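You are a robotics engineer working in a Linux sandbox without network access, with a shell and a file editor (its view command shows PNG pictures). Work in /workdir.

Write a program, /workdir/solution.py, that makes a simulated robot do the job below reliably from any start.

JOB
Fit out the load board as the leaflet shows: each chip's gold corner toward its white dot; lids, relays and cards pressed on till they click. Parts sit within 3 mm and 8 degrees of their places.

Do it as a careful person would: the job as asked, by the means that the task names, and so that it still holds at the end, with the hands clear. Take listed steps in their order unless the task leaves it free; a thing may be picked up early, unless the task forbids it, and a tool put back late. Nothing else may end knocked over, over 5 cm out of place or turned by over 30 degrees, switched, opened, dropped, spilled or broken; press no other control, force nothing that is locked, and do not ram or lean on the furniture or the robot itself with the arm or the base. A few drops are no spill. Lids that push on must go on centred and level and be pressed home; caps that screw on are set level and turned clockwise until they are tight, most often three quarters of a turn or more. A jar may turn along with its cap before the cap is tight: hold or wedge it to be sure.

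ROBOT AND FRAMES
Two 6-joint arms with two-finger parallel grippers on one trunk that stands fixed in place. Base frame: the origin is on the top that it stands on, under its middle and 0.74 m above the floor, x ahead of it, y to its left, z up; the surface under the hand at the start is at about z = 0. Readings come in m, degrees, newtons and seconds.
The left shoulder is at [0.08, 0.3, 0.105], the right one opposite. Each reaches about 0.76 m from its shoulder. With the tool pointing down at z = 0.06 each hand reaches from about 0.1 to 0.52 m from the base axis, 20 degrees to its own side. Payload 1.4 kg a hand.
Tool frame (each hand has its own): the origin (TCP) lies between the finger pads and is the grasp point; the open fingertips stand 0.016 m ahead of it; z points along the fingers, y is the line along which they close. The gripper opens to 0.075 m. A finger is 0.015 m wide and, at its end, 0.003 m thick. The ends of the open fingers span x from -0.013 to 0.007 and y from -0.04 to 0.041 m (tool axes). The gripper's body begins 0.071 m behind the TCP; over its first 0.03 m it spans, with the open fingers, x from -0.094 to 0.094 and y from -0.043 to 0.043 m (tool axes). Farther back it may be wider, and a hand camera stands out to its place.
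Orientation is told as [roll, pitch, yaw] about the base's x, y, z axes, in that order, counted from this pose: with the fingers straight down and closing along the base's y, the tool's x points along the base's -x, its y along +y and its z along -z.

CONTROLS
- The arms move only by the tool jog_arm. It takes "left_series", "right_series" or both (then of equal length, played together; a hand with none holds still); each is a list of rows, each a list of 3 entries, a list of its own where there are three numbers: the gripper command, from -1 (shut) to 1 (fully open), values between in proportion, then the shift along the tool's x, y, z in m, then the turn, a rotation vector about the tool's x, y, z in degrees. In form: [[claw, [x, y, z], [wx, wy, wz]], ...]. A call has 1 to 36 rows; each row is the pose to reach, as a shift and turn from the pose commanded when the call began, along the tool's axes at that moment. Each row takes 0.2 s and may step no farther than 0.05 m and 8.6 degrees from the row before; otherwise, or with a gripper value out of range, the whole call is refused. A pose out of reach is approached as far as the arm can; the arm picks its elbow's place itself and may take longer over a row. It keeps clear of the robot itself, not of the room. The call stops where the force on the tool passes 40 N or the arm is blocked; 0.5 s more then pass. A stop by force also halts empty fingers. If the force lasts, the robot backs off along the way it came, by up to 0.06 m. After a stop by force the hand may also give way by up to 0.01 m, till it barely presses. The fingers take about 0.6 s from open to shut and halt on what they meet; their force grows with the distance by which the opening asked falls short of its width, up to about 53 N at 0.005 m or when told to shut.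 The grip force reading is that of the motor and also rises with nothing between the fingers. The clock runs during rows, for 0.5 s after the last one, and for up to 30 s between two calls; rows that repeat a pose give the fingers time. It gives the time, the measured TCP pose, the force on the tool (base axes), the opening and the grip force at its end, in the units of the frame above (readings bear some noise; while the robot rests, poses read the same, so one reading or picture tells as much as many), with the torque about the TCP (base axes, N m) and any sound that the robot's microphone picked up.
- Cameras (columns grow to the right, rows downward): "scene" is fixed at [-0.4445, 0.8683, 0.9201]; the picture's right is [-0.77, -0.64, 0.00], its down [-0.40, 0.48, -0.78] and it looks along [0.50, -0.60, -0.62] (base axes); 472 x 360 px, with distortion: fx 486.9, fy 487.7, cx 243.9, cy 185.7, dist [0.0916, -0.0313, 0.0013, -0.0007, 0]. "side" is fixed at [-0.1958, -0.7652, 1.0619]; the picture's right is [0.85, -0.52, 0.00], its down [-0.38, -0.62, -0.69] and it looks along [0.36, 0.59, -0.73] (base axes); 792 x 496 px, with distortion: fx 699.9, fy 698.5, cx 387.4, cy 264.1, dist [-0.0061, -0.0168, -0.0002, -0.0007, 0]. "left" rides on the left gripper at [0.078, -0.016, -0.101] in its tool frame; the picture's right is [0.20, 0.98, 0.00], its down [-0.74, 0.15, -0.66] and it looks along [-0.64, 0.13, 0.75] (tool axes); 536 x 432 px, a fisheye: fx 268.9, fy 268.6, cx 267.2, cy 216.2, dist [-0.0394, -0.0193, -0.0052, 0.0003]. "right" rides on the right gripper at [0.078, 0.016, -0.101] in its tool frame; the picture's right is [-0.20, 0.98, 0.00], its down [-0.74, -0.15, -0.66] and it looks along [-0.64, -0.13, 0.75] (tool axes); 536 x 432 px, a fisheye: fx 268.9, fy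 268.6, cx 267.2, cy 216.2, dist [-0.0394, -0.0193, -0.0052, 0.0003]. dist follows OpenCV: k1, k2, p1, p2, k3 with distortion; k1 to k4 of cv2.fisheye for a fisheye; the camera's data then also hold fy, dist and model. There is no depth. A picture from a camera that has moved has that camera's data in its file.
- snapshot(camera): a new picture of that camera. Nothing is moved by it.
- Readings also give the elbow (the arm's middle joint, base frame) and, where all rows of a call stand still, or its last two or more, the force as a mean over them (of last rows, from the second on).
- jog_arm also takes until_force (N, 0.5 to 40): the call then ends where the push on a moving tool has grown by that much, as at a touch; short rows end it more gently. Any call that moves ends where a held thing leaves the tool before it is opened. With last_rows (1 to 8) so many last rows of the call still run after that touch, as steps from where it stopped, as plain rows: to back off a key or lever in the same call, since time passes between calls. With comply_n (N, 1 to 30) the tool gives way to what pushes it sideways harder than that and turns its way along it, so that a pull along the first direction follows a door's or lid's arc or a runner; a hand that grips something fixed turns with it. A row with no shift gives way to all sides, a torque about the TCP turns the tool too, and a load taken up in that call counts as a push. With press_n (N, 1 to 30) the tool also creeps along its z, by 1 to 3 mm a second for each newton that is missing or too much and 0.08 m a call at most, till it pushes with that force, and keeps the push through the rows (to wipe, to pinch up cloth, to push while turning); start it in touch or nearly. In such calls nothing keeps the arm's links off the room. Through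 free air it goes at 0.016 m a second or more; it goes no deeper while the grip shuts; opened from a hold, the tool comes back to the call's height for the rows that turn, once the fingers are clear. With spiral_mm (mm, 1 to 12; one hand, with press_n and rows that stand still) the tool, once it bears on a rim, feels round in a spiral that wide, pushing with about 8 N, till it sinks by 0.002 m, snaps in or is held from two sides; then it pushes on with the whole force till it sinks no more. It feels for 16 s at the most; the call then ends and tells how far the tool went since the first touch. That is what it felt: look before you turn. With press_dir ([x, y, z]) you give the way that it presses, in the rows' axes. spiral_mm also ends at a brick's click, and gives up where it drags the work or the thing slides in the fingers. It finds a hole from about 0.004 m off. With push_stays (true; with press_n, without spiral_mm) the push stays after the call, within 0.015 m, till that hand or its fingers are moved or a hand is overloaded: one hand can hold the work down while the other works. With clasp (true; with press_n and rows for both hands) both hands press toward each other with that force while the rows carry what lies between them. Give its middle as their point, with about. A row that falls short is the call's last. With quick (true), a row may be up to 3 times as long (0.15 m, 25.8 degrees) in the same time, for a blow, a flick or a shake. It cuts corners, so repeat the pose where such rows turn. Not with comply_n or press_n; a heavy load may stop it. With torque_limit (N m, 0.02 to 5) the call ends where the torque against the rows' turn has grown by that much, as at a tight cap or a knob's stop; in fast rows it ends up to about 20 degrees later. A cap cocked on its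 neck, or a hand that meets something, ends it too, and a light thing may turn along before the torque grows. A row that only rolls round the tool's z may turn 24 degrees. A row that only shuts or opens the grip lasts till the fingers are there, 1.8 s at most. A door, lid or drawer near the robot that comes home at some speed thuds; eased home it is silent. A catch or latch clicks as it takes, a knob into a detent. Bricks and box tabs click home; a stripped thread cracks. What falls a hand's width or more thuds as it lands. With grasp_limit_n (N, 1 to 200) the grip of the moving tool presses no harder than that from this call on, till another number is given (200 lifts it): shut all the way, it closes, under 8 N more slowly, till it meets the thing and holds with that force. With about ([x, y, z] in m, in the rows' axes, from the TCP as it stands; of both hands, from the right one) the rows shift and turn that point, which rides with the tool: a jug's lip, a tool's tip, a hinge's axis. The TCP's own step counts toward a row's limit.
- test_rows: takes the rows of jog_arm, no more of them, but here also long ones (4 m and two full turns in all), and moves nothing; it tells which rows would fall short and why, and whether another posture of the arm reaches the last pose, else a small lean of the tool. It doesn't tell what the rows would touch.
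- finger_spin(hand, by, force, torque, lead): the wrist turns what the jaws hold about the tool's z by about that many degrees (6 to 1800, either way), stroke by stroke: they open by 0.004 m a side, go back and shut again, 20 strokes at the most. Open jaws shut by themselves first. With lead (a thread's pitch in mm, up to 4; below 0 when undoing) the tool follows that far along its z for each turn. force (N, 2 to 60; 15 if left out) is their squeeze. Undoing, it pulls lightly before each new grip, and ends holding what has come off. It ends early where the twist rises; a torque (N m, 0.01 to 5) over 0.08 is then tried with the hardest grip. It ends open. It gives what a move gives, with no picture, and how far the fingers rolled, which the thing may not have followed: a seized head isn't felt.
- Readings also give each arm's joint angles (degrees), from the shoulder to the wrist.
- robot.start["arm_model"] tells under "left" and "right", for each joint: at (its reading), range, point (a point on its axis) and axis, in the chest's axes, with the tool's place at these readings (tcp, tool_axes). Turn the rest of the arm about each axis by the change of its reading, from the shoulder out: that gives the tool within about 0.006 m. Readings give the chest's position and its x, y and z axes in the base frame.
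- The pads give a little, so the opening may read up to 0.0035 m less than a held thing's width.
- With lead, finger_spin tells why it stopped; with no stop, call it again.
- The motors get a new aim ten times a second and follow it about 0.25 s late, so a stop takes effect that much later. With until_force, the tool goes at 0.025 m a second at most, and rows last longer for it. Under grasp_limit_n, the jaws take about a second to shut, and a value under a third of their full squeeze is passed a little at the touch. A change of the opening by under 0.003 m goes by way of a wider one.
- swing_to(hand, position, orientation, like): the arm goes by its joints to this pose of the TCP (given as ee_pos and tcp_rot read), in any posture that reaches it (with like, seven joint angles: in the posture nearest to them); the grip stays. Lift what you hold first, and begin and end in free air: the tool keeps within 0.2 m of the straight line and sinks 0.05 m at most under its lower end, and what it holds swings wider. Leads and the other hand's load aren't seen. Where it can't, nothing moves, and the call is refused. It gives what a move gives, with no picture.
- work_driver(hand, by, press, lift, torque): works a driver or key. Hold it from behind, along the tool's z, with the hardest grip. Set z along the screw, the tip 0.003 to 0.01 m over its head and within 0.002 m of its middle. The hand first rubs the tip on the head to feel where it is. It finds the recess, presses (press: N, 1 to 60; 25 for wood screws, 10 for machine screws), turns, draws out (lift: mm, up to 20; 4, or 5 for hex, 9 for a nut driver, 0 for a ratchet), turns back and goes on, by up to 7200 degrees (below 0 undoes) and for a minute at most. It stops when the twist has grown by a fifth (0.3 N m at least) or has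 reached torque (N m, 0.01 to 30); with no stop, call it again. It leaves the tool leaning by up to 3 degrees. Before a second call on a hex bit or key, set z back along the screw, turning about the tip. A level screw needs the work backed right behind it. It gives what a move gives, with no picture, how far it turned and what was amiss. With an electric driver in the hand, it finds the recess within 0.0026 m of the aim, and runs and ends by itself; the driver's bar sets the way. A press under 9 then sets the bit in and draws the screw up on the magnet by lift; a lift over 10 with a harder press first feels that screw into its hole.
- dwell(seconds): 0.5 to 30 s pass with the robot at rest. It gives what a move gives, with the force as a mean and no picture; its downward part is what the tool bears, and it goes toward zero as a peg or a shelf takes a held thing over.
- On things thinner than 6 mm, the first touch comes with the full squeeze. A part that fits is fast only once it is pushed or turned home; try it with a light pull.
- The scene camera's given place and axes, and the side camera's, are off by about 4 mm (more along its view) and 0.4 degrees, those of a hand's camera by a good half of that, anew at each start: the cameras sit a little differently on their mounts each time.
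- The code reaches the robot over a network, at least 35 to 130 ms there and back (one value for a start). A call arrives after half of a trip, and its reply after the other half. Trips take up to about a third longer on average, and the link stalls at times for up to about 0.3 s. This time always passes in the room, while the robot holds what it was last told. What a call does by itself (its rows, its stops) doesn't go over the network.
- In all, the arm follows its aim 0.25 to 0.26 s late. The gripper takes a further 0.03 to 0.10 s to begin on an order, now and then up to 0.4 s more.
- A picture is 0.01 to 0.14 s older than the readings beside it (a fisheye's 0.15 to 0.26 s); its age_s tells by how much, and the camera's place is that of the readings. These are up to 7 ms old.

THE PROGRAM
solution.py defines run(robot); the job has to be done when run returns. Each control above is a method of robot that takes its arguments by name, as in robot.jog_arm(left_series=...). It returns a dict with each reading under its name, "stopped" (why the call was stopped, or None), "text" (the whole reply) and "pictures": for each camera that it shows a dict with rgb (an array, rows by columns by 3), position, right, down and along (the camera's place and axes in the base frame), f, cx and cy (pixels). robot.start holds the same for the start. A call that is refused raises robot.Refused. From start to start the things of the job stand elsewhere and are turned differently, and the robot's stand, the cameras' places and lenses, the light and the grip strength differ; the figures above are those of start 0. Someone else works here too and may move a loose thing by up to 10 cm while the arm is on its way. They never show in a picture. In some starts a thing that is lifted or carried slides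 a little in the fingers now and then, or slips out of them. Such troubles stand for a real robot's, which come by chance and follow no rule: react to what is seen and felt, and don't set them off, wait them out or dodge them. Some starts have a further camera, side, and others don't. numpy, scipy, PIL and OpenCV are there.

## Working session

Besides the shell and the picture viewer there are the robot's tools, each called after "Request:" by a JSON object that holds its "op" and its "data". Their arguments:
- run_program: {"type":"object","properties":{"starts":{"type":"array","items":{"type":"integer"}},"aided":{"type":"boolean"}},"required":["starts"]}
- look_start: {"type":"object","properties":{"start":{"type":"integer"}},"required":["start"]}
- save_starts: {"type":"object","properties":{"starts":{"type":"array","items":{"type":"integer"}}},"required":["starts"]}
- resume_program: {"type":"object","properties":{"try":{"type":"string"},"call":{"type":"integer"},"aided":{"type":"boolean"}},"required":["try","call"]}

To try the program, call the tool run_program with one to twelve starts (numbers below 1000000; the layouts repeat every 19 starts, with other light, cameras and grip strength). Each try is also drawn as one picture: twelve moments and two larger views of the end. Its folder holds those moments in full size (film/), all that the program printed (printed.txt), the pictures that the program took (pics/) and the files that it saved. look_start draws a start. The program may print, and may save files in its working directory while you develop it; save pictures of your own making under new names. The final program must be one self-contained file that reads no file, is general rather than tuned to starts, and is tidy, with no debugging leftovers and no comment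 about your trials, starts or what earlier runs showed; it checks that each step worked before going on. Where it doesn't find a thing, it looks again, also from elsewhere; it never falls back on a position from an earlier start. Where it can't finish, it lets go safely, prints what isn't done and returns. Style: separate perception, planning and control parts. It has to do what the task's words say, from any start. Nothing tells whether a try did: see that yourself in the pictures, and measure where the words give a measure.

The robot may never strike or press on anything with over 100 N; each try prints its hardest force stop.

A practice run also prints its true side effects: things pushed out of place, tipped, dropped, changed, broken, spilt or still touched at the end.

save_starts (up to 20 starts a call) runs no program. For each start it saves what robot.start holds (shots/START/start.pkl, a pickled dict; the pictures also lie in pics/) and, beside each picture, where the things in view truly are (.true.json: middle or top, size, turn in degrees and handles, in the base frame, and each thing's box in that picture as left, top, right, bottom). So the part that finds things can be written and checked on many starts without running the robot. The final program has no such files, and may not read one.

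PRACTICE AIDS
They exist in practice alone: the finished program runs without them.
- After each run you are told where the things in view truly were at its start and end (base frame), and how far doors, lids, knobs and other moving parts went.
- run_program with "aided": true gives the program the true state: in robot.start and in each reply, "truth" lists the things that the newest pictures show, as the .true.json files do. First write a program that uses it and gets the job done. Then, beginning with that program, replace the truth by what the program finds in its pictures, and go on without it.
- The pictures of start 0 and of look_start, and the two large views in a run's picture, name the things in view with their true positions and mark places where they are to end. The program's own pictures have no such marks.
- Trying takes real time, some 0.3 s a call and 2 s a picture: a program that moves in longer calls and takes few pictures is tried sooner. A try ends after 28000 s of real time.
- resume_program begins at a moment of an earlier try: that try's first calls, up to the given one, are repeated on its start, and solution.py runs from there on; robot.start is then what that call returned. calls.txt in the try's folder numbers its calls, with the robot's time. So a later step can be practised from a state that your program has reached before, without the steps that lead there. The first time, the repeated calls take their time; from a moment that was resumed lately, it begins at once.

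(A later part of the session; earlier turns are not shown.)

View /tmp/m.png

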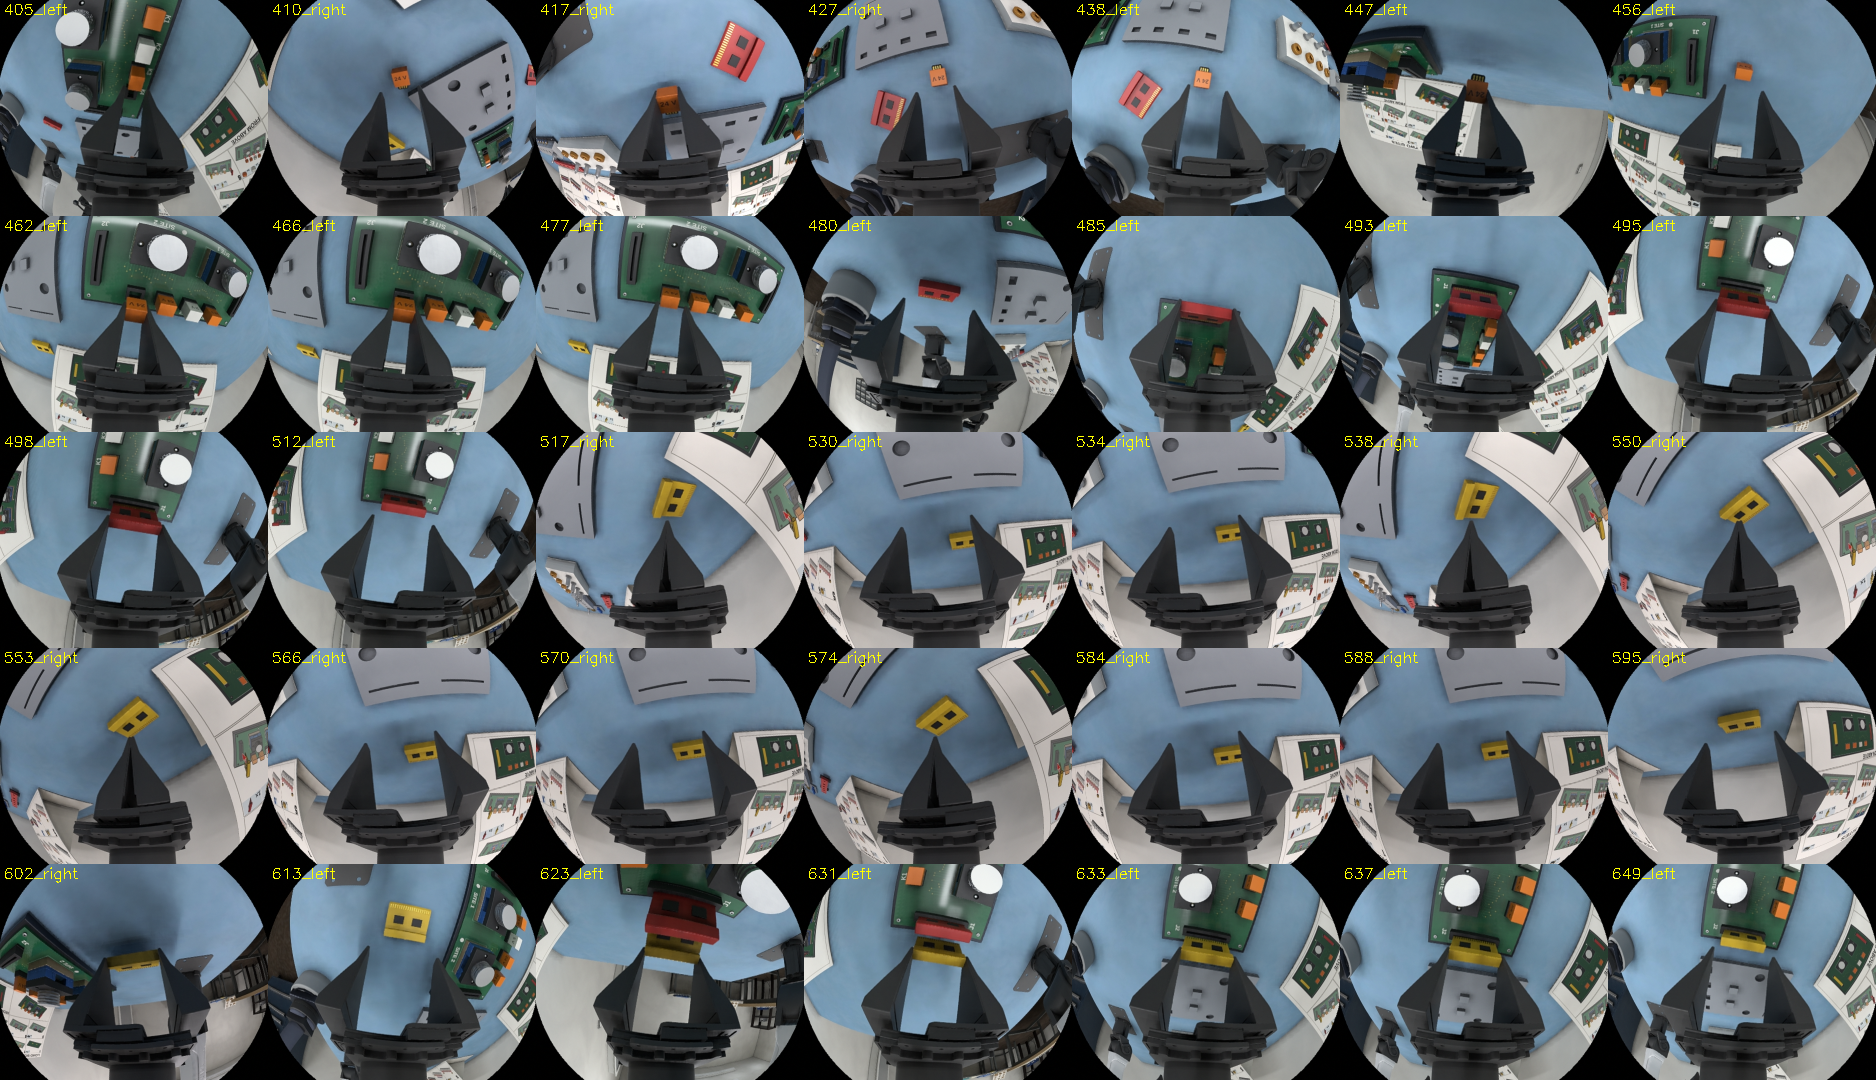

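View /workdir/runs/041_start1909/film.png

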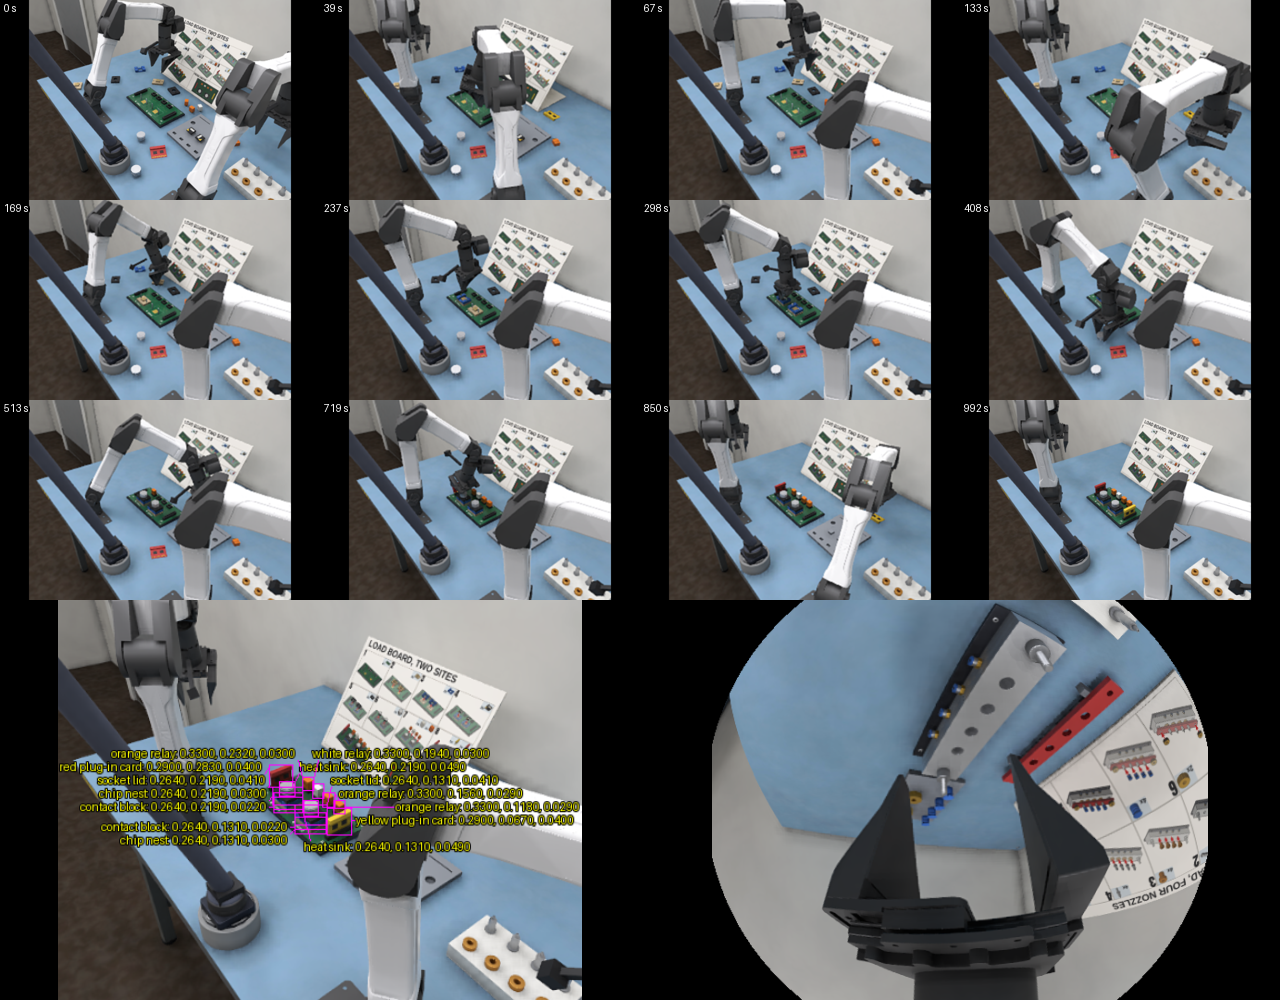

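Request:
{"op": "run_program", "data": {"starts": [40213,51877,63002,70459,88126,91540,123457,234568,345679,456791,567802,678913]}}

```text
start 40213: the program ran to its end; ended at 986 s after 554 calls; force stops 0; side effects: none; picture: runs/042_start40213/film.png
truly, at the start (base frame, m): contact block middle [0.421, 0.323, 0.009], turned 132.0 degrees; chip nest middle [0.109, 0.422, 0.007], turned -93.0 degrees; set-up chip middle [0.297, -0.058, 0.025], turned -90.0 degrees; heat sink middle [0.13, 0.04, 0.014], turned 93.0 degrees; contact block middle [0.081, 0.531, 0.009], turned 59.0 degrees; chip nest middle [0.419, 0.488, 0.007], turned 156.0 degrees; set-up chip middle [0.297, -0.106, 0.025], turned 0.0 degrees; heat sink middle [0.031, -0.082, 0.014], turned 100.0 degrees; socket lid middle [0.26, 0.476, 0.005], turned 56.0 degrees; socket lid middle [0.434, 0.213, 0.005], turned -103.0 degrees; orange relay middle [0.395, 0.043, 0.015], turned 92.0 degrees; white relay middle [0.43, 0.029, 0.015], turned 67.0 degrees; orange relay middle [0.409, 0.094, 0.015], turned -136.0 degrees; orange relay middle [0.401, -0.189, 0.008], turned 156.0 degrees; red plug-in card middle [0.142, -0.053, 0.004], turned 63.0 degrees; yellow plug-in card middle [0.515, -0.077, 0.004], turned -179.0 degrees
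truly, at the end (base frame, m): contact block middle [0.264, 0.131, 0.022], turned 90.0 degrees; chip nest middle [0.264, 0.131, 0.03], turned -90.0 degrees; set-up chip middle [0.263, 0.219, 0.033], turned -90.0 degrees; heat sink middle [0.264, 0.219, 0.049], turned 93.0 degrees; contact block middle [0.264, 0.219, 0.022], turned -90.0 degrees; chip nest middle [0.264, 0.219, 0.03], turned 90.0 degrees; set-up chip middle [0.264, 0.131, 0.033], turned -90.0 degrees; heat sink middle [0.264, 0.131, 0.049], turned 100.0 degrees; socket lid middle [0.264, 0.219, 0.041], turned -90.0 degrees; socket lid middle [0.264, 0.131, 0.041], turned -90.0 degrees; orange relay middle [0.33, 0.118, 0.029], turned 90.0 degrees; white relay middle [0.33, 0.194, 0.029], turned 89.0 degrees; orange relay middle [0.33, 0.232, 0.029], turned 90.0 degrees; orange relay middle [0.33, 0.156, 0.029], turned -90.0 degrees; red plug-in card middle [0.29, 0.283, 0.04], turned -90.0 degrees; yellow plug-in card middle [0.29, 0.067, 0.039], turned -90.0 degrees
orange relay in K3: the orange relay is not where it was seen; trying anew
orange relay in K3: out of reach; trying anew
The board is fitted out.

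start 51877: the program ran to its end; ended at 768 s after 460 calls; force stops 0; side effects: none; picture: runs/042_start51877/film.png
truly, at the start (base frame, m): contact block middle [0.444, 0.154, 0.009], turned 101.0 degrees; chip nest middle [0.259, 0.327, 0.007], turned -64.0 degrees; set-up chip middle [0.301, -0.143, 0.025], turned -91.0 degrees; heat sink middle [0.459, -0.188, 0.014], turned -79.0 degrees; contact block middle [0.334, 0.444, 0.009], turned -28.0 degrees; chip nest middle [0.173, 0.332, 0.007], turned 100.0 degrees; set-up chip middle [0.301, -0.191, 0.025], turned -1.0 degrees; heat sink middle [0.348, -0.105, 0.018], turned 13.0 degrees; socket lid middle [0.38, 0.363, 0.005], turned 141.0 degrees; socket lid middle [0.496, 0.336, 0.005], turned -73.0 degrees; orange relay middle [0.181, -0.073, 0.015], turned -60.0 degrees; white relay middle [0.138, -0.123, 0.015], turned -116.0 degrees; orange relay middle [0.431, 0.011, 0.015], turned -96.0 degrees; orange relay middle [0.347, -0.289, 0.015], turned 119.0 degrees; red plug-in card middle [0.113, 0.006, 0.004], turned 0.0 degrees; yellow plug-in card middle [0.414, -0.057, 0.011], turned -90.0 degrees
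truly, at the end (base frame, m): contact block middle [0.264, 0.031, 0.022], turned 90.0 degrees; chip nest middle [0.264, 0.119, 0.03], turned -90.0 degrees; set-up chip middle [0.264, 0.118, 0.033], turned -90.0 degrees; heat sink middle [0.264, 0.031, 0.049], turned -49.0 degrees; contact block middle [0.264, 0.119, 0.022], turned -90.0 degrees; chip nest middle [0.264, 0.031, 0.03], turned -90.0 degrees; set-up chip middle [0.264, 0.03, 0.033], turned -90.0 degrees; heat sink middle [0.264, 0.119, 0.049], turned 43.0 degrees; socket lid middle [0.264, 0.119, 0.041], turned 90.0 degrees; socket lid middle [0.264, 0.031, 0.041], turned 90.0 degrees; orange relay middle [0.33, 0.132, 0.029], turned -90.0 degrees; white relay middle [0.33, 0.094, 0.03], turned -90.0 degrees; orange relay middle [0.33, 0.018, 0.029], turned -90.0 degrees; orange relay middle [0.33, 0.056, 0.029], turned -90.0 degrees; red plug-in card middle [0.29, 0.183, 0.039], turned -90.0 degrees; yellow plug-in card middle [0.29, -0.033, 0.039], turned -90.0 degrees
The board is fitted out.

start 63002: the program ran to its end; ended at 811 s after 506 calls; force stops 0; side effects: none; picture: runs/042_start63002/film.png
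truly, at the start (base frame, m): contact block middle [0.417, 0.363, 0.009], turned 115.0 degrees; chip nest middle [0.226, 0.694, 0.007], turned 41.0 degrees; set-up chip middle [0.289, 0.128, 0.025], turned -89.0 degrees; heat sink middle [0.267, -0.03, 0.014], turned 11.0 degrees; contact block middle [0.112, 0.688, 0.009], turned 141.0 degrees; chip nest middle [0.143, 0.538, 0.007], turned 170.0 degrees; set-up chip middle [0.29, 0.08, 0.025], turned 1.0 degrees; heat sink middle [0.39, 0.201, 0.014], turned 37.0 degrees; socket lid middle [0.431, 0.562, 0.005], turned 64.0 degrees; socket lid middle [0.13, 0.426, 0.005], turned 21.0 degrees; orange relay middle [0.447, 0.086, 0.011], turned 51.0 degrees; white relay middle [0.433, 0.151, 0.008], turned 76.0 degrees; orange relay middle [0.163, 0.157, 0.015], turned -111.0 degrees; orange relay middle [0.157, 0.34, 0.015], turned -106.0 degrees; red plug-in card middle [0.195, 0.015, 0.004], turned -163.0 degrees; yellow plug-in card middle [0.511, 0.058, 0.004], turned 148.0 degrees
truly, at the end (base frame, m): contact block middle [0.264, 0.331, 0.022], turned 90.0 degrees; chip nest middle [0.264, 0.331, 0.03], turned -90.0 degrees; set-up chip middle [0.264, 0.331, 0.033], turned -89.0 degrees; heat sink middle [0.264, 0.331, 0.049], turned 41.0 degrees; contact block middle [0.264, 0.419, 0.022], turned 90.0 degrees; chip nest middle [0.264, 0.419, 0.03], turned 90.0 degrees; set-up chip middle [0.264, 0.419, 0.033], turned -91.0 degrees; heat sink middle [0.264, 0.419, 0.049], turned 35.0 degrees; socket lid middle [0.264, 0.331, 0.041], turned -90.0 degrees; socket lid middle [0.264, 0.419, 0.041], turned -90.0 degrees; orange relay middle [0.33, 0.318, 0.029], turned 90.0 degrees; white relay middle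 [0.33, 0.394, 0.03], turned 90.0 degrees; orange relay middle [0.33, 0.432, 0.029], turned -90.0 degrees; orange relay middle [0.33, 0.356, 0.029], turned -90.0 degrees; red plug-in card middle [0.29, 0.483, 0.04], turned 90.0 degrees; yellow plug-in card middle [0.29, 0.267, 0.039], turned -90.0 degrees
The board is fitted out.

start 70459: the program ran to its end; ended at 1517 s after 687 calls; force stops 0; side effects: none; picture: runs/042_start70459/film.png
truly, at the start (base frame, m): contact block middle [0.444, 0.154, 0.009], turned 101.0 degrees; chip nest middle [0.259, 0.327, 0.007], turned -64.0 degrees; set-up chip middle [0.301, -0.143, 0.025], turned -91.0 degrees; heat sink middle [0.459, -0.188, 0.014], turned -79.0 degrees; contact block middle [0.334, 0.444, 0.009], turned -28.0 degrees; chip nest middle [0.173, 0.332, 0.007], turned 100.0 degrees; set-up chip middle [0.301, -0.191, 0.025], turned -1.0 degrees; heat sink middle [0.348, -0.105, 0.018], turned 13.0 degrees; socket lid middle [0.38, 0.363, 0.005], turned 141.0 degrees; socket lid middle [0.496, 0.336, 0.005], turned -73.0 degrees; orange relay middle [0.181, -0.073, 0.015], turned -60.0 degrees; white relay middle [0.138, -0.123, 0.015], turned -116.0 degrees; orange relay middle [0.431, 0.011, 0.015], turned -96.0 degrees; orange relay middle [0.347, -0.289, 0.015], turned 119.0 degrees; red plug-in card middle [0.113, 0.006, 0.004], turned 0.0 degrees; yellow plug-in card middle [0.414, -0.057, 0.011], turned -90.0 degrees
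truly, at the end (base frame, m): contact block middle [0.264, 0.031, 0.022], turned 90.0 degrees; chip nest middle [0.264, 0.119, 0.03], turned -90.0 degrees; set-up chip middle [0.264, 0.118, 0.033], turned -90.0 degrees; heat sink middle [0.459, -0.188, 0.014], turned -79.0 degrees; contact block middle [0.264, 0.119, 0.022], turned -90.0 degrees; chip nest middle [0.264, 0.031, 0.03], turned -90.0 degrees; set-up chip middle [0.264, 0.12, 0.038], turned -90.0 degrees; heat sink middle [0.348, -0.105, 0.018], turned 13.0 degrees; socket lid middle [0.38, 0.363, 0.005], turned 141.0 degrees; socket lid middle [0.496, 0.336, 0.005], turned -73.0 degrees; orange relay middle [0.33, 0.132, 0.029], turned -90.0 degrees; white relay middle [0.33, 0.094, 0.029], turned -90.0 degrees; orange relay middle [0.33, 0.018, 0.029], turned -90.0 degrees; orange relay middle [0.33, 0.056, 0.029], turned 90.0 degrees; red plug-in card middle [0.29, 0.182, 0.039], turned -90.0 degrees; yellow plug-in card middle [0.29, -0.033, 0.04], turned 90.0 degrees
chip on site 1: the chip does not sit in its seat; trying anew
chip on site 1: the chip is not where it was seen; trying anew
Not done: chip on site 1, chip on site 2, socket lid on site 1, socket lid on site 2, heat sink on site 1, heat sink on site 2

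start 88126: the program ran to its end; ended at 760 s after 475 calls; force stops 0; side effects: none; picture: runs/042_start88126/film.png
truly, at the start (base frame, m): contact block middle [0.318, 0.576, 0.009], turned 15.0 degrees; chip nest middle [0.431, 0.678, 0.007], turned -105.0 degrees; set-up chip middle [0.297, 0.142, 0.025], turned -90.0 degrees; heat sink middle [0.167, 0.495, 0.014], turned -83.0 degrees; contact block middle [0.212, 0.755, 0.009], turned -62.0 degrees; chip nest middle [0.325, 0.771, 0.007], turned -95.0 degrees; set-up chip middle [0.297, 0.094, 0.025], turned 0.0 degrees; heat sink middle [0.533, 0.119, 0.014], turned -48.0 degrees; socket lid middle [0.426, 0.768, 0.005], turned 41.0 degrees; socket lid middle [0.108, 0.597, 0.005], turned -86.0 degrees; orange relay middle [0.414, 0.417, 0.015], turned 79.0 degrees; white relay middle [0.131, 0.112, 0.015], turned 115.0 degrees; orange relay middle [0.188, 0.034, 0.011], turned 73.0 degrees; orange relay middle [0.084, 0.144, 0.015], turned 24.0 degrees; red plug-in card middle [0.431, -0.017, 0.004], turned -115.0 degrees; yellow plug-in card middle [0.292, -0.012, 0.004], turned 114.0 degrees
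truly, at the end (base frame, m): contact block middle [0.264, 0.419, 0.022], turned -90.0 degrees; chip nest middle [0.264, 0.419, 0.03], turned 90.0 degrees; set-up chip middle [0.264, 0.419, 0.033], turned -90.0 degrees; heat sink middle [0.264, 0.419, 0.049], turned -82.0 degrees; contact block middle [0.264, 0.331, 0.022], turned -90.0 degrees; chip nest middle [0.264, 0.331, 0.03], turned 90.0 degrees; set-up chip middle [0.264, 0.332, 0.033], turned -90.0 degrees; heat sink middle [0.264, 0.331, 0.049], turned -47.0 degrees; socket lid middle [0.264, 0.331, 0.041], turned -90.0 degrees; socket lid middle [0.264, 0.419, 0.041], turned -90.0 degrees; orange relay middle [0.33, 0.356, 0.03], turned 90.0 degrees; white relay middle [0.33, 0.394, 0.029], turned 90.0 degrees; orange relay middle [0.33, 0.318, 0.029], turned 90.0 degrees; orange relay middle [0.33, 0.432, 0.03], turned 90.0 degrees; red plug-in card middle [0.29, 0.483, 0.04], turned 90.0 degrees; yellow plug-in card middle [0.29, 0.267, 0.04], turned -90.0 degrees
The board is fitted out.

start 91540: the program ran to its end; ended at 825 s after 516 calls; force stops 0; side effects: none; picture: runs/042_start91540/film.png
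truly, at the start (base frame, m): contact block middle [0.417, 0.363, 0.009], turned 115.0 degrees; chip nest middle [0.226, 0.694, 0.007], turned 41.0 degrees; set-up chip middle [0.289, 0.128, 0.025], turned -89.0 degrees; heat sink middle [0.267, -0.03, 0.014], turned 11.0 degrees; contact block middle [0.112, 0.688, 0.009], turned 141.0 degrees; chip nest middle [0.143, 0.538, 0.007], turned 170.0 degrees; set-up chip middle [0.29, 0.08, 0.025], turned 1.0 degrees; heat sink middle [0.39, 0.201, 0.014], turned 37.0 degrees; socket lid middle [0.431, 0.562, 0.005], turned 64.0 degrees; socket lid middle [0.13, 0.426, 0.005], turned 21.0 degrees; orange relay middle [0.447, 0.086, 0.011], turned 51.0 degrees; white relay middle [0.433, 0.151, 0.008], turned 76.0 degrees; orange relay middle [0.163, 0.157, 0.015], turned -111.0 degrees; orange relay middle [0.157, 0.34, 0.015], turned -106.0 degrees; red plug-in card middle [0.195, 0.015, 0.004], turned -163.0 degrees; yellow plug-in card middle [0.511, 0.058, 0.004], turned 148.0 degrees
truly, at the end (base frame, m): contact block middle [0.264, 0.331, 0.022], turned 90.0 degrees; chip nest middle [0.264, 0.331, 0.03], turned -90.0 degrees; set-up chip middle [0.264, 0.331, 0.033], turned -90.0 degrees; heat sink middle [0.264, 0.331, 0.049], turned 41.0 degrees; contact block middle [0.264, 0.419, 0.022], turned 90.0 degrees; chip nest middle [0.264, 0.419, 0.03], turned 90.0 degrees; set-up chip middle [0.263, 0.419, 0.033], turned -90.0 degrees; heat sink middle [0.264, 0.419, 0.049], turned 37.0 degrees; socket lid middle [0.264, 0.331, 0.041], turned -90.0 degrees; socket lid middle [0.264, 0.419, 0.041], turned -90.0 degrees; orange relay middle [0.33, 0.356, 0.029], turned 90.0 degrees; white relay middle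 [0.33, 0.394, 0.029], turned 90.0 degrees; orange relay middle [0.33, 0.432, 0.029], turned -90.0 degrees; orange relay middle [0.33, 0.318, 0.029], turned 90.0 degrees; red plug-in card middle [0.29, 0.484, 0.04], turned 90.0 degrees; yellow plug-in card middle [0.29, 0.267, 0.04], turned -90.0 degrees
The board is fitted out.

start 123457: the program ran to its end; ended at 759 s after 487 calls; force stops 0; side effects: none; picture: runs/042_start123457/film.png
truly, at the start (base frame, m): contact block middle [0.1, 0.638, 0.009], turned -95.0 degrees; chip nest middle [0.497, 0.683, 0.007], turned -75.0 degrees; set-up chip middle [0.297, 0.142, 0.025], turned -90.0 degrees; heat sink middle [0.46, 0.077, 0.014], turned -174.0 degrees; contact block middle [0.22, 0.663, 0.009], turned -161.0 degrees; chip nest middle [0.159, 0.498, 0.007], turned -95.0 degrees; set-up chip middle [0.297, 0.094, 0.025], turned 0.0 degrees; heat sink middle [0.102, 0.075, 0.014], turned -21.0 degrees; socket lid middle [0.293, 0.649, 0.005], turned 96.0 degrees; socket lid middle [0.334, 0.814, 0.005], turned 76.0 degrees; orange relay middle [0.46, 0.392, 0.015], turned 13.0 degrees; white relay middle [0.404, 0.384, 0.015], turned -39.0 degrees; orange relay middle [0.371, 0.55, 0.015], turned -2.0 degrees; orange relay middle [0.132, 0.193, 0.015], turned 39.0 degrees; red plug-in card middle [0.206, 0.207, 0.011], turned -59.0 degrees; yellow plug-in card middle [0.439, -0.023, 0.004], turned -171.0 degrees
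truly, at the end (base frame, m): contact block middle [0.264, 0.419, 0.022], turned 90.0 degrees; chip nest middle [0.264, 0.331, 0.03], turned -90.0 degrees; set-up chip middle [0.264, 0.331, 0.033], turned -90.0 degrees; heat sink middle [0.264, 0.331, 0.049], turned -174.0 degrees; contact block middle [0.264, 0.331, 0.022], turned 90.0 degrees; chip nest middle [0.264, 0.419, 0.03], turned -90.0 degrees; set-up chip middle [0.264, 0.42, 0.033], turned -90.0 degrees; heat sink middle [0.264, 0.419, 0.049], turned -23.0 degrees; socket lid middle [0.264, 0.419, 0.041], turned 90.0 degrees; socket lid middle [0.264, 0.331, 0.041], turned 90.0 degrees; orange relay middle [0.33, 0.432, 0.029], turned -90.0 degrees; white relay middle [0.33, 0.394, 0.029], turned -89.0 degrees; orange relay middle [0.33, 0.356, 0.029], turned -90.0 degrees; orange relay middle [0.33, 0.318, 0.029], turned -90.0 degrees; red plug-in card middle [0.29, 0.483, 0.04], turned 90.0 degrees; yellow plug-in card middle [0.29, 0.267, 0.039], turned -90.0 degrees
socket lid on site 2: the fingers missed the part; trying anew
socket lid on site 2: the socket lid is not where it was seen; trying anew
The board is fitted out.

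start 234568: the program ran to its end; ended at 856 s after 512 calls; force stops 0; side effects: none; picture: runs/042_start234568/film.png
truly, at the start (base frame, m): contact block middle [0.422, -0.011, 0.009], turned 119.0 degrees; chip nest middle [0.495, 0.229, 0.007], turned 139.0 degrees; set-up chip middle [0.297, -0.308, 0.025], turned -90.0 degrees; heat sink middle [0.427, -0.116, 0.014], turned -152.0 degrees; contact block middle [0.159, 0.101, 0.009], turned 148.0 degrees; chip nest middle [0.308, 0.131, 0.007], turned 114.0 degrees; set-up chip middle [0.297, -0.356, 0.025], turned 0.0 degrees; heat sink middle [0.403, -0.487, 0.014], turned -164.0 degrees; socket lid middle [0.375, 0.348, 0.005], turned -55.0 degrees; socket lid middle [0.136, -0.128, 0.005], turned -111.0 degrees; orange relay middle [0.399, -0.197, 0.015], turned 1.0 degrees; white relay middle [0.107, -0.382, 0.015], turned 56.0 degrees; orange relay middle [0.438, -0.178, 0.015], turned 80.0 degrees; orange relay middle [0.132, -0.247, 0.015], turned 72.0 degrees; red plug-in card middle [0.467, -0.374, 0.004], turned -167.0 degrees; yellow plug-in card middle [0.293, -0.474, 0.004], turned 71.0 degrees
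truly, at the end (base frame, m): contact block middle [0.264, -0.119, 0.022], turned 90.0 degrees; chip nest middle [0.264, -0.119, 0.03], turned -90.0 degrees; set-up chip middle [0.264, -0.031, 0.033], turned -90.0 degrees; heat sink middle [0.264, -0.031, 0.049], turned -152.0 degrees; contact block middle [0.264, -0.031, 0.022], turned -90.0 degrees; chip nest middle [0.264, -0.031, 0.03], turned 90.0 degrees; set-up chip middle [0.264, -0.12, 0.033], turned -90.0 degrees; heat sink middle [0.264, -0.119, 0.049], turned -163.0 degrees; socket lid middle [0.264, -0.119, 0.041], turned -90.0 degrees; socket lid middle [0.264, -0.031, 0.041], turned 90.0 degrees; orange relay middle [0.33, -0.018, 0.029], turned -90.0 degrees; white relay middle [0.33, -0.056, 0.03], turned 90.0 degrees; orange relay middle [0.33, -0.094, 0.03], turned 90.0 degrees; orange relay middle [0.33, -0.132, 0.029], turned -90.0 degrees; red plug-in card middle [0.29, 0.033, 0.039], turned -90.0 degrees; yellow plug-in card middle [0.29, -0.183, 0.039], turned 90.0 degrees
white relay in K2: the white relay is not where it was seen; trying anew
The board is fitted out.

start 345679: the program ran to its end; ended at 783 s after 466 calls; force stops 0; side effects: none; picture: runs/042_start345679/film.png
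truly, at the start (base frame, m): contact block middle [0.064, 0.133, 0.009], turned 110.0 degrees; chip nest middle [0.1, 0.506, 0.007], turned -102.0 degrees; set-up chip middle [0.247, -0.008, 0.025], turned -90.0 degrees; heat sink middle [0.41, 0.032, 0.014], turned 128.0 degrees; contact block middle [0.261, 0.501, 0.009], turned 100.0 degrees; chip nest middle [0.279, 0.613, 0.007], turned 163.0 degrees; set-up chip middle [0.247, -0.056, 0.025], turned 0.0 degrees; heat sink middle [0.237, -0.144, 0.014], turned 78.0 degrees; socket lid middle [0.404, 0.284, 0.005], turned -87.0 degrees; socket lid middle [0.374, 0.425, 0.005], turned -115.0 degrees; orange relay middle [0.223, 0.387, 0.015], turned 139.0 degrees; white relay middle [0.346, 0.232, 0.015], turned 32.0 degrees; orange relay middle [0.287, -0.15, 0.015], turned -90.0 degrees; orange relay middle [0.513, -0.099, 0.015], turned 80.0 degrees; red plug-in card middle [0.139, 0.003, 0.004], turned 18.0 degrees; yellow plug-in card middle [0.061, -0.135, 0.004], turned -138.0 degrees
truly, at the end (base frame, m): contact block middle [0.214, 0.181, 0.022], turned 90.0 degrees; chip nest middle [0.214, 0.269, 0.03], turned 90.0 degrees; set-up chip middle [0.213, 0.269, 0.033], turned -90.0 degrees; heat sink middle [0.214, 0.269, 0.049], turned 158.0 degrees; contact block middle [0.214, 0.269, 0.022], turned 90.0 degrees; chip nest middle [0.214, 0.181, 0.03], turned 90.0 degrees; set-up chip middle [0.214, 0.182, 0.033], turned -90.0 degrees; heat sink middle [0.214, 0.181, 0.049], turned 78.0 degrees; socket lid middle [0.214, 0.181, 0.041], turned 90.0 degrees; socket lid middle [0.214, 0.269, 0.041], turned 90.0 degrees; orange relay middle [0.28, 0.282, 0.029], turned 91.0 degrees; white relay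 middle [0.28, 0.244, 0.029], turned 90.0 degrees; orange relay middle [0.28, 0.206, 0.029], turned -89.0 degrees; orange relay middle [0.28, 0.168, 0.029], turned 90.0 degrees; red plug-in card middle [0.24, 0.333, 0.04], turned -90.0 degrees; yellow plug-in card middle [0.24, 0.117, 0.039], turned -90.0 degrees
contact block on site 1: the contact block is not where it was seen; trying anew
The board is fitted out.

start 456791: the program ran to its end; ended at 832 s after 491 calls; force stops 0; side effects: none; picture: runs/042_start456791/film.png
truly, at the start (base frame, m): contact block middle [0.064, 0.133, 0.009], turned 110.0 degrees; chip nest middle [0.1, 0.506, 0.007], turned -102.0 degrees; set-up chip middle [0.247, -0.008, 0.025], turned -90.0 degrees; heat sink middle [0.41, 0.032, 0.014], turned 128.0 degrees; contact block middle [0.261, 0.501, 0.009], turned 100.0 degrees; chip nest middle [0.279, 0.613, 0.007], turned 163.0 degrees; set-up chip middle [0.247, -0.056, 0.025], turned 0.0 degrees; heat sink middle [0.237, -0.144, 0.014], turned 78.0 degrees; socket lid middle [0.404, 0.284, 0.005], turned -87.0 degrees; socket lid middle [0.374, 0.425, 0.005], turned -115.0 degrees; orange relay middle [0.223, 0.387, 0.015], turned 139.0 degrees; white relay middle [0.346, 0.232, 0.015], turned 32.0 degrees; orange relay middle [0.287, -0.15, 0.015], turned -90.0 degrees; orange relay middle [0.513, -0.099, 0.015], turned 80.0 degrees; red plug-in card middle [0.139, 0.003, 0.004], turned 18.0 degrees; yellow plug-in card middle [0.061, -0.135, 0.004], turned -138.0 degrees
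truly, at the end (base frame, m): contact block middle [0.214, 0.181, 0.022], turned 90.0 degrees; chip nest middle [0.214, 0.269, 0.03], turned 90.0 degrees; set-up chip middle [0.213, 0.181, 0.033], turned -90.0 degrees; heat sink middle [0.214, 0.269, 0.049], turned 128.0 degrees; contact block middle [0.214, 0.269, 0.022], turned 90.0 degrees; chip nest middle [0.214, 0.181, 0.03], turned 90.0 degrees; set-up chip middle [0.213, 0.27, 0.033], turned -90.0 degrees; heat sink middle [0.214, 0.181, 0.049], turned 78.0 degrees; socket lid middle [0.214, 0.269, 0.041], turned -90.0 degrees; socket lid middle [0.214, 0.181, 0.041], turned 90.0 degrees; orange relay middle [0.28, 0.282, 0.029], turned 90.0 degrees; white relay middle [0.28, 0.244, 0.029], turned 89.0 degrees; orange relay middle [0.28, 0.206, 0.029], turned -90.0 degrees; orange relay middle [0.28, 0.168, 0.029], turned 90.0 degrees; red plug-in card middle [0.24, 0.333, 0.039], turned -90.0 degrees; yellow plug-in card middle [0.24, 0.117, 0.039], turned -90.0 degrees
contact block on site 1: the contact block is not where it was seen; trying anew
yellow card in J2: out of reach; trying anew
The board is fitted out.

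start 567802: the program ran to its end; ended at 741 s after 463 calls; force stops 0; side effects: none; picture: runs/042_start567802/film.png
truly, at the start (base frame, m): contact block middle [0.406, 0.23, 0.009], turned -176.0 degrees; chip nest middle [0.163, 0.339, 0.007], turned 125.0 degrees; set-up chip middle [0.297, -0.058, 0.025], turned -90.0 degrees; heat sink middle [0.114, -0.104, 0.014], turned -53.0 degrees; contact block middle [0.172, 0.499, 0.009], turned -177.0 degrees; chip nest middle [0.43, 0.317, 0.007], turned 16.0 degrees; set-up chip middle [0.297, -0.106, 0.025], turned 0.0 degrees; heat sink middle [0.179, -0.1, 0.014], turned -47.0 degrees; socket lid middle [0.261, 0.455, 0.005], turned 120.0 degrees; socket lid middle [0.257, 0.565, 0.005], turned 163.0 degrees; orange relay middle [0.274, -0.207, 0.015], turned 109.0 degrees; white relay middle [0.175, 0.206, 0.015], turned 108.0 degrees; orange relay middle [0.168, 0.133, 0.015], turned -172.0 degrees; orange relay middle [0.57, -0.004, 0.015], turned 139.0 degrees; red plug-in card middle [0.445, 0.143, 0.004], turned -93.0 degrees; yellow plug-in card middle [0.427, -0.095, 0.011], turned -176.0 degrees
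truly, at the end (base frame, m): contact block middle [0.264, 0.219, 0.022], turned 90.0 degrees; chip nest middle [0.264, 0.131, 0.03], turned -90.0 degrees; set-up chip middle [0.263, 0.22, 0.033], turned -90.0 degrees; heat sink middle [0.264, 0.131, 0.049], turned -53.0 degrees; contact block middle [0.264, 0.131, 0.022], turned 90.0 degrees; chip nest middle [0.264, 0.219, 0.03], turned -90.0 degrees; set-up chip middle [0.264, 0.131, 0.033], turned -90.0 degrees; heat sink middle [0.264, 0.219, 0.049], turned -48.0 degrees; socket lid middle [0.264, 0.219, 0.041], turned 90.0 degrees; socket lid middle [0.264, 0.131, 0.041], turned 90.0 degrees; orange relay middle [0.33, 0.156, 0.029], turned -90.0 degrees; white relay middle [0.33, 0.194, 0.03], turned 89.0 degrees; orange relay middle [0.33, 0.232, 0.029], turned -89.0 degrees; orange relay middle [0.33, 0.118, 0.029], turned 90.0 degrees; red plug-in card middle [0.29, 0.283, 0.039], turned -90.0 degrees; yellow plug-in card middle [0.29, 0.067, 0.039], turned -90.0 degrees
yellow card in J2: the yellow card is not where it was seen; trying anew
The board is fitted out.

start 678913: the program ran to its end; ended at 985 s after 580 calls; force stops 0; side effects: none; picture: runs/042_start678913/film.png
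truly, at the start (base frame, m): contact block middle [0.431, 0.436, 0.009], turned -83.0 degrees; chip nest middle [0.254, 0.499, 0.007], turned -118.0 degrees; set-up chip middle [0.276, 0.052, 0.025], turned -98.0 degrees; heat sink middle [0.362, -0.123, 0.014], turned -86.0 degrees; contact block middle [0.309, 0.664, 0.009], turned -138.0 degrees; chip nest middle [0.26, 0.582, 0.007], turned -25.0 degrees; set-up chip middle [0.269, 0.004, 0.025], turned -8.0 degrees; heat sink middle [0.468, 0.014, 0.014], turned -120.0 degrees; socket lid middle [0.058, 0.431, 0.005], turned 121.0 degrees; socket lid middle [0.473, 0.621, 0.005], turned 37.0 degrees; orange relay middle [0.166, 0.234, 0.015], turned -179.0 degrees; white relay middle [0.14, 0.289, 0.015], turned 111.0 degrees; orange relay middle [0.092, -0.056, 0.015], turned -89.0 degrees; orange relay middle [0.472, -0.083, 0.015], turned 157.0 degrees; red plug-in card middle [0.173, 0.012, 0.011], turned -8.0 degrees; yellow plug-in card middle [0.413, 0.273, 0.004], turned -32.0 degrees
truly, at the end (base frame, m): contact block middle [0.264, 0.319, 0.022], turned -90.0 degrees; chip nest middle [0.264, 0.319, 0.03], turned 90.0 degrees; set-up chip middle [0.264, 0.231, 0.033], turned -90.0 degrees; heat sink middle [0.264, 0.319, 0.049], turned -83.0 degrees; contact block middle [0.264, 0.231, 0.022], turned -90.0 degrees; chip nest middle [0.264, 0.231, 0.03], turned -90.0 degrees; set-up chip middle [0.264, 0.319, 0.033], turned -90.0 degrees; heat sink middle [0.264, 0.231, 0.049], turned -120.0 degrees; socket lid middle [0.264, 0.231, 0.041], turned 90.0 degrees; socket lid middle [0.264, 0.319, 0.041], turned 90.0 degrees; orange relay middle [0.33, 0.256, 0.029], turned 90.0 degrees; white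 relay middle [0.33, 0.294, 0.029], turned 90.0 degrees; orange relay middle [0.33, 0.332, 0.029], turned -90.0 degrees; orange relay middle [0.33, 0.218, 0.03], turned 90.0 degrees; red plug-in card middle [0.29, 0.383, 0.039], turned 90.0 degrees; yellow plug-in card middle [0.29, 0.167, 0.039], turned -90.0 degrees
heat sink on site 1: the heat sink is not where it was seen; trying anew
heat sink on site 1: the part does not go in; trying anew
The board is fitted out.
```

```bash
cd /workdir; wc -l src/*; cat src/n_job.py
```

```text
      0 src/__pycache__
    214 src/a_geometry.py
     74 src/b_robot.py
    221 src/c_kit.py
    175 src/d_view.py
    132 src/e_calibration.py
    119 src/f_search.py
    417 src/g_finder.py
    128 src/h_terrain.py
    152 src/i_motion.py
    333 src/j_grasps.py
    105 src/j_touches.py
    161 src/k_arm.py
    277 src/l_survey.py
    369 src/m_handling.py
    157 src/n_job.py
   3034 total
from m_handling import *


# ======================================================================================================================
# Control: the job
# ======================================================================================================================

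MOVES_PER_STEP, HUNTS_PER_STEP = 14, 2


class Job:
    """Works through the leaflet's steps."""

    def __init__(self, robot):
        self.cell = Cell(robot)
        self.survey = Survey(self.cell)

    def spaces(self, without):
        return {hand: space for hand, space in self.cell.spaces(without).items() if hand in self.cell.hands}

    def choose(self, step):
        """The part to go for next, and the move or drag to make with it."""
        cell = self.cell
        planners = {part: Planner(self.spaces(part), step.kind, part.pose, cell.board @ step.seat)
                    for part in cell.loose if part.kind is step.kind}
        for part in sorted(planners, key=lambda part: planners[part].promise() - part.detours):
            action = plan_action(planners[part], cell.free_spots(part)[max(0, part.detours - 3):], cell.tray, part.detours)
            if action:
                return part, action
        return None, None

    def shows_seated(self, step, view):
        return sits_in_seat(step, view, self.cell.board, list(self.cell.seated.values()))

    def press_home(self, step, part, tries=2):
        """Presses on a part that stands in its seat; tells whether it clicked."""
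        for _ in range(tries):
            touch = plan_press(self.spaces(part), step.kind, part.pose)
            log(' top press', touch and (touch.hand, touch.cost))  #D
            if touch and Touching(self.cell, part, touch).press():
                return True
        return False

    def confirm(self, step, errand, clicked):
        """Whether a part that was just put in is seated. If it owes a click or shows askew, it is first pressed home."""
        if clicked and self.shows_seated(step, errand.arm.look()):
            return True
        if step.kind.clicks and not (self.press_home(step, errand.part, 1 if clicked else 2) or clicked):
            return False
        around = apply(self.cell.board @ step.seat, flat_offsets(40, 20))
        return (self.shows_seated(step, errand.arm.look())
                or any(self.shows_seated(step, view) for view in self.survey.overlook(around, 2)))

    def record(self, step, part):
        self.cell.loose.remove(part)
        self.cell.seated[step.name] = step

    def bring(self, step, errand):
        """Makes one move with a part."""
        part, move = errand.part, errand.move
        if not errand.approach():
            return
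        errand.take()
        if not move.final:
            errand.set_down(move.goal)
            part.detours += 1
            return
        if not self.confirm(step, errand, errand.seat(step)):
            raise Lost(f"the {step.kind.name} does not sit in its seat")
        self.record(step, part)

    def adopt(self, step):
        """Takes a step as done if its part has been found in its seat."""
        for part in self.cell.loose:
            if part.kind is step.kind and in_place(step.kind, part.pose, self.cell.board @ step.seat):
                log('ADOPT', step.name)  #D
                if step.kind.clicks:
                    self.press_home(step, part)
                self.record(step, part)
                return True
        return False

    def advance(self, step):
        """Makes the next move toward a step, and recovers if it goes wrong; tells whether there was a move to make."""
        part, action = self.choose(step)
        if part is None:
            log('NO PLAN', [p.middle for p in self.cell.loose if p.kind is step.kind])  #D
            return False
        log(step.name, 'at', part.middle.round(), action.hand, round(action.cost, 1), 'DRAG %s' % action.way if isinstance(action, Touch) else ('final' if action.final else 'stage %s' % action.goal[:3, 3].round(), round(lean_of(part.pose @ action.skew @ action.grip.frame)), round(lean_of(action.goal @ action.grip.frame)), action.grip.hold.width, action.opening))  #D
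        errand = (Touching if isinstance(action, Touch) else Handling)(self.cell, part, action)
        try:
            if isinstance(action, Touch):
                errand.drag()
            else:
                self.bring(step, errand)
        except Exception as trouble:
            log('TROUBLE', why(trouble), truth(errand.arm.robot, step.kind))  #D
            print(f"{step.name}: {trouble}; trying anew")
            self.recover(errand, trouble)
        return True

    def recover(self, errand, trouble):
        """Clears the hand, and looks for the part if it is no longer known where it is."""
        lost = False
        for way_out in (errand.give_up, errand.give_up, errand.let_go, errand.give_up):
            lost = lost or isinstance(trouble, Lost) or errand.dropped
            if not lost:
                self.cell.mishaps[errand.hand].append(errand.aim)
            try:
                way_out()
                break
            except Exception as further:
                log('TROUBLE again', why(further))  #D
                trouble = further
        if lost:
            self.survey.seek(errand.part, errand.arm.look())

    def do(self, step):
        """Works on a step till it is done. With no move to make, it looks afresh for the parts."""
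        hunts, self.cell.mishaps = 0, {hand: [] for hand in SIDES}
        for _ in range(MOVES_PER_STEP):
            try:
                if step.name in self.cell.seated or self.adopt(step) or hunts > HUNTS_PER_STEP:
                    break
                if not self.advance(step):
                    hunts += 1
                    if hunts <= HUNTS_PER_STEP:
                        self.survey.hunt_afresh(step.kind)
            except Exception as trouble:
                log('TROUBLE outside', why(trouble))  #D
                print(f"{step.name}: {trouble}")

    def work(self):
        """Takes the steps in their order, and then tries once more those that are left."""
        for step in STEPS * 2:
            if step.name not in self.cell.seated and (step.base is None or step.base in self.cell.seated):
                self.do(step)
                checkpoint(self, str(STEPS.index(step)), step)  #D

    def finish(self):
        """Takes the hands out of the way, and tells what is left undone."""
        try:
            self.cell.park()
        except Stopped as trouble:
            print(f"The arms could not be parked: {trouble}")
        undone = [step.name for step in STEPS if step.name not in self.cell.seated]
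        print("Not done: " + ", ".join(undone) if undone else "The board is fitted out.")


def run(robot):
    job = Job(robot)
    try:
        job.survey.run()
        job.work()
    except Exception as trouble:
        print(f"The job had to be broken off: {trouble}")
    job.finish()wc: src/__pycache__: Is a directory
```

```bash
cd /workdir; python - <<'E'
import glob,cv2,numpy as np,os,json
fs=sorted(glob.glob('runs/042_start70459/pics/*.png'))
fs=[f for f in fs if 140<=int(os.path.basename(f)[:3])<=320][:42]
ims=[]
for f in fs:
    im=cv2.resize(cv2.imread(f),(268,216)); cv2.putText(im,os.path.basename(f)[:-4],(3,14),0,.5,(0,255,255),1); ims.append(im)
while len(ims)%7: ims.append(ims[0]*0)
cv2.imwrite('/tmp/m.png',np.vstack([np.hstack(ims[i:i+7]) for i in range(0,len(ims),7)]))
E
```

```text
(no output)
```

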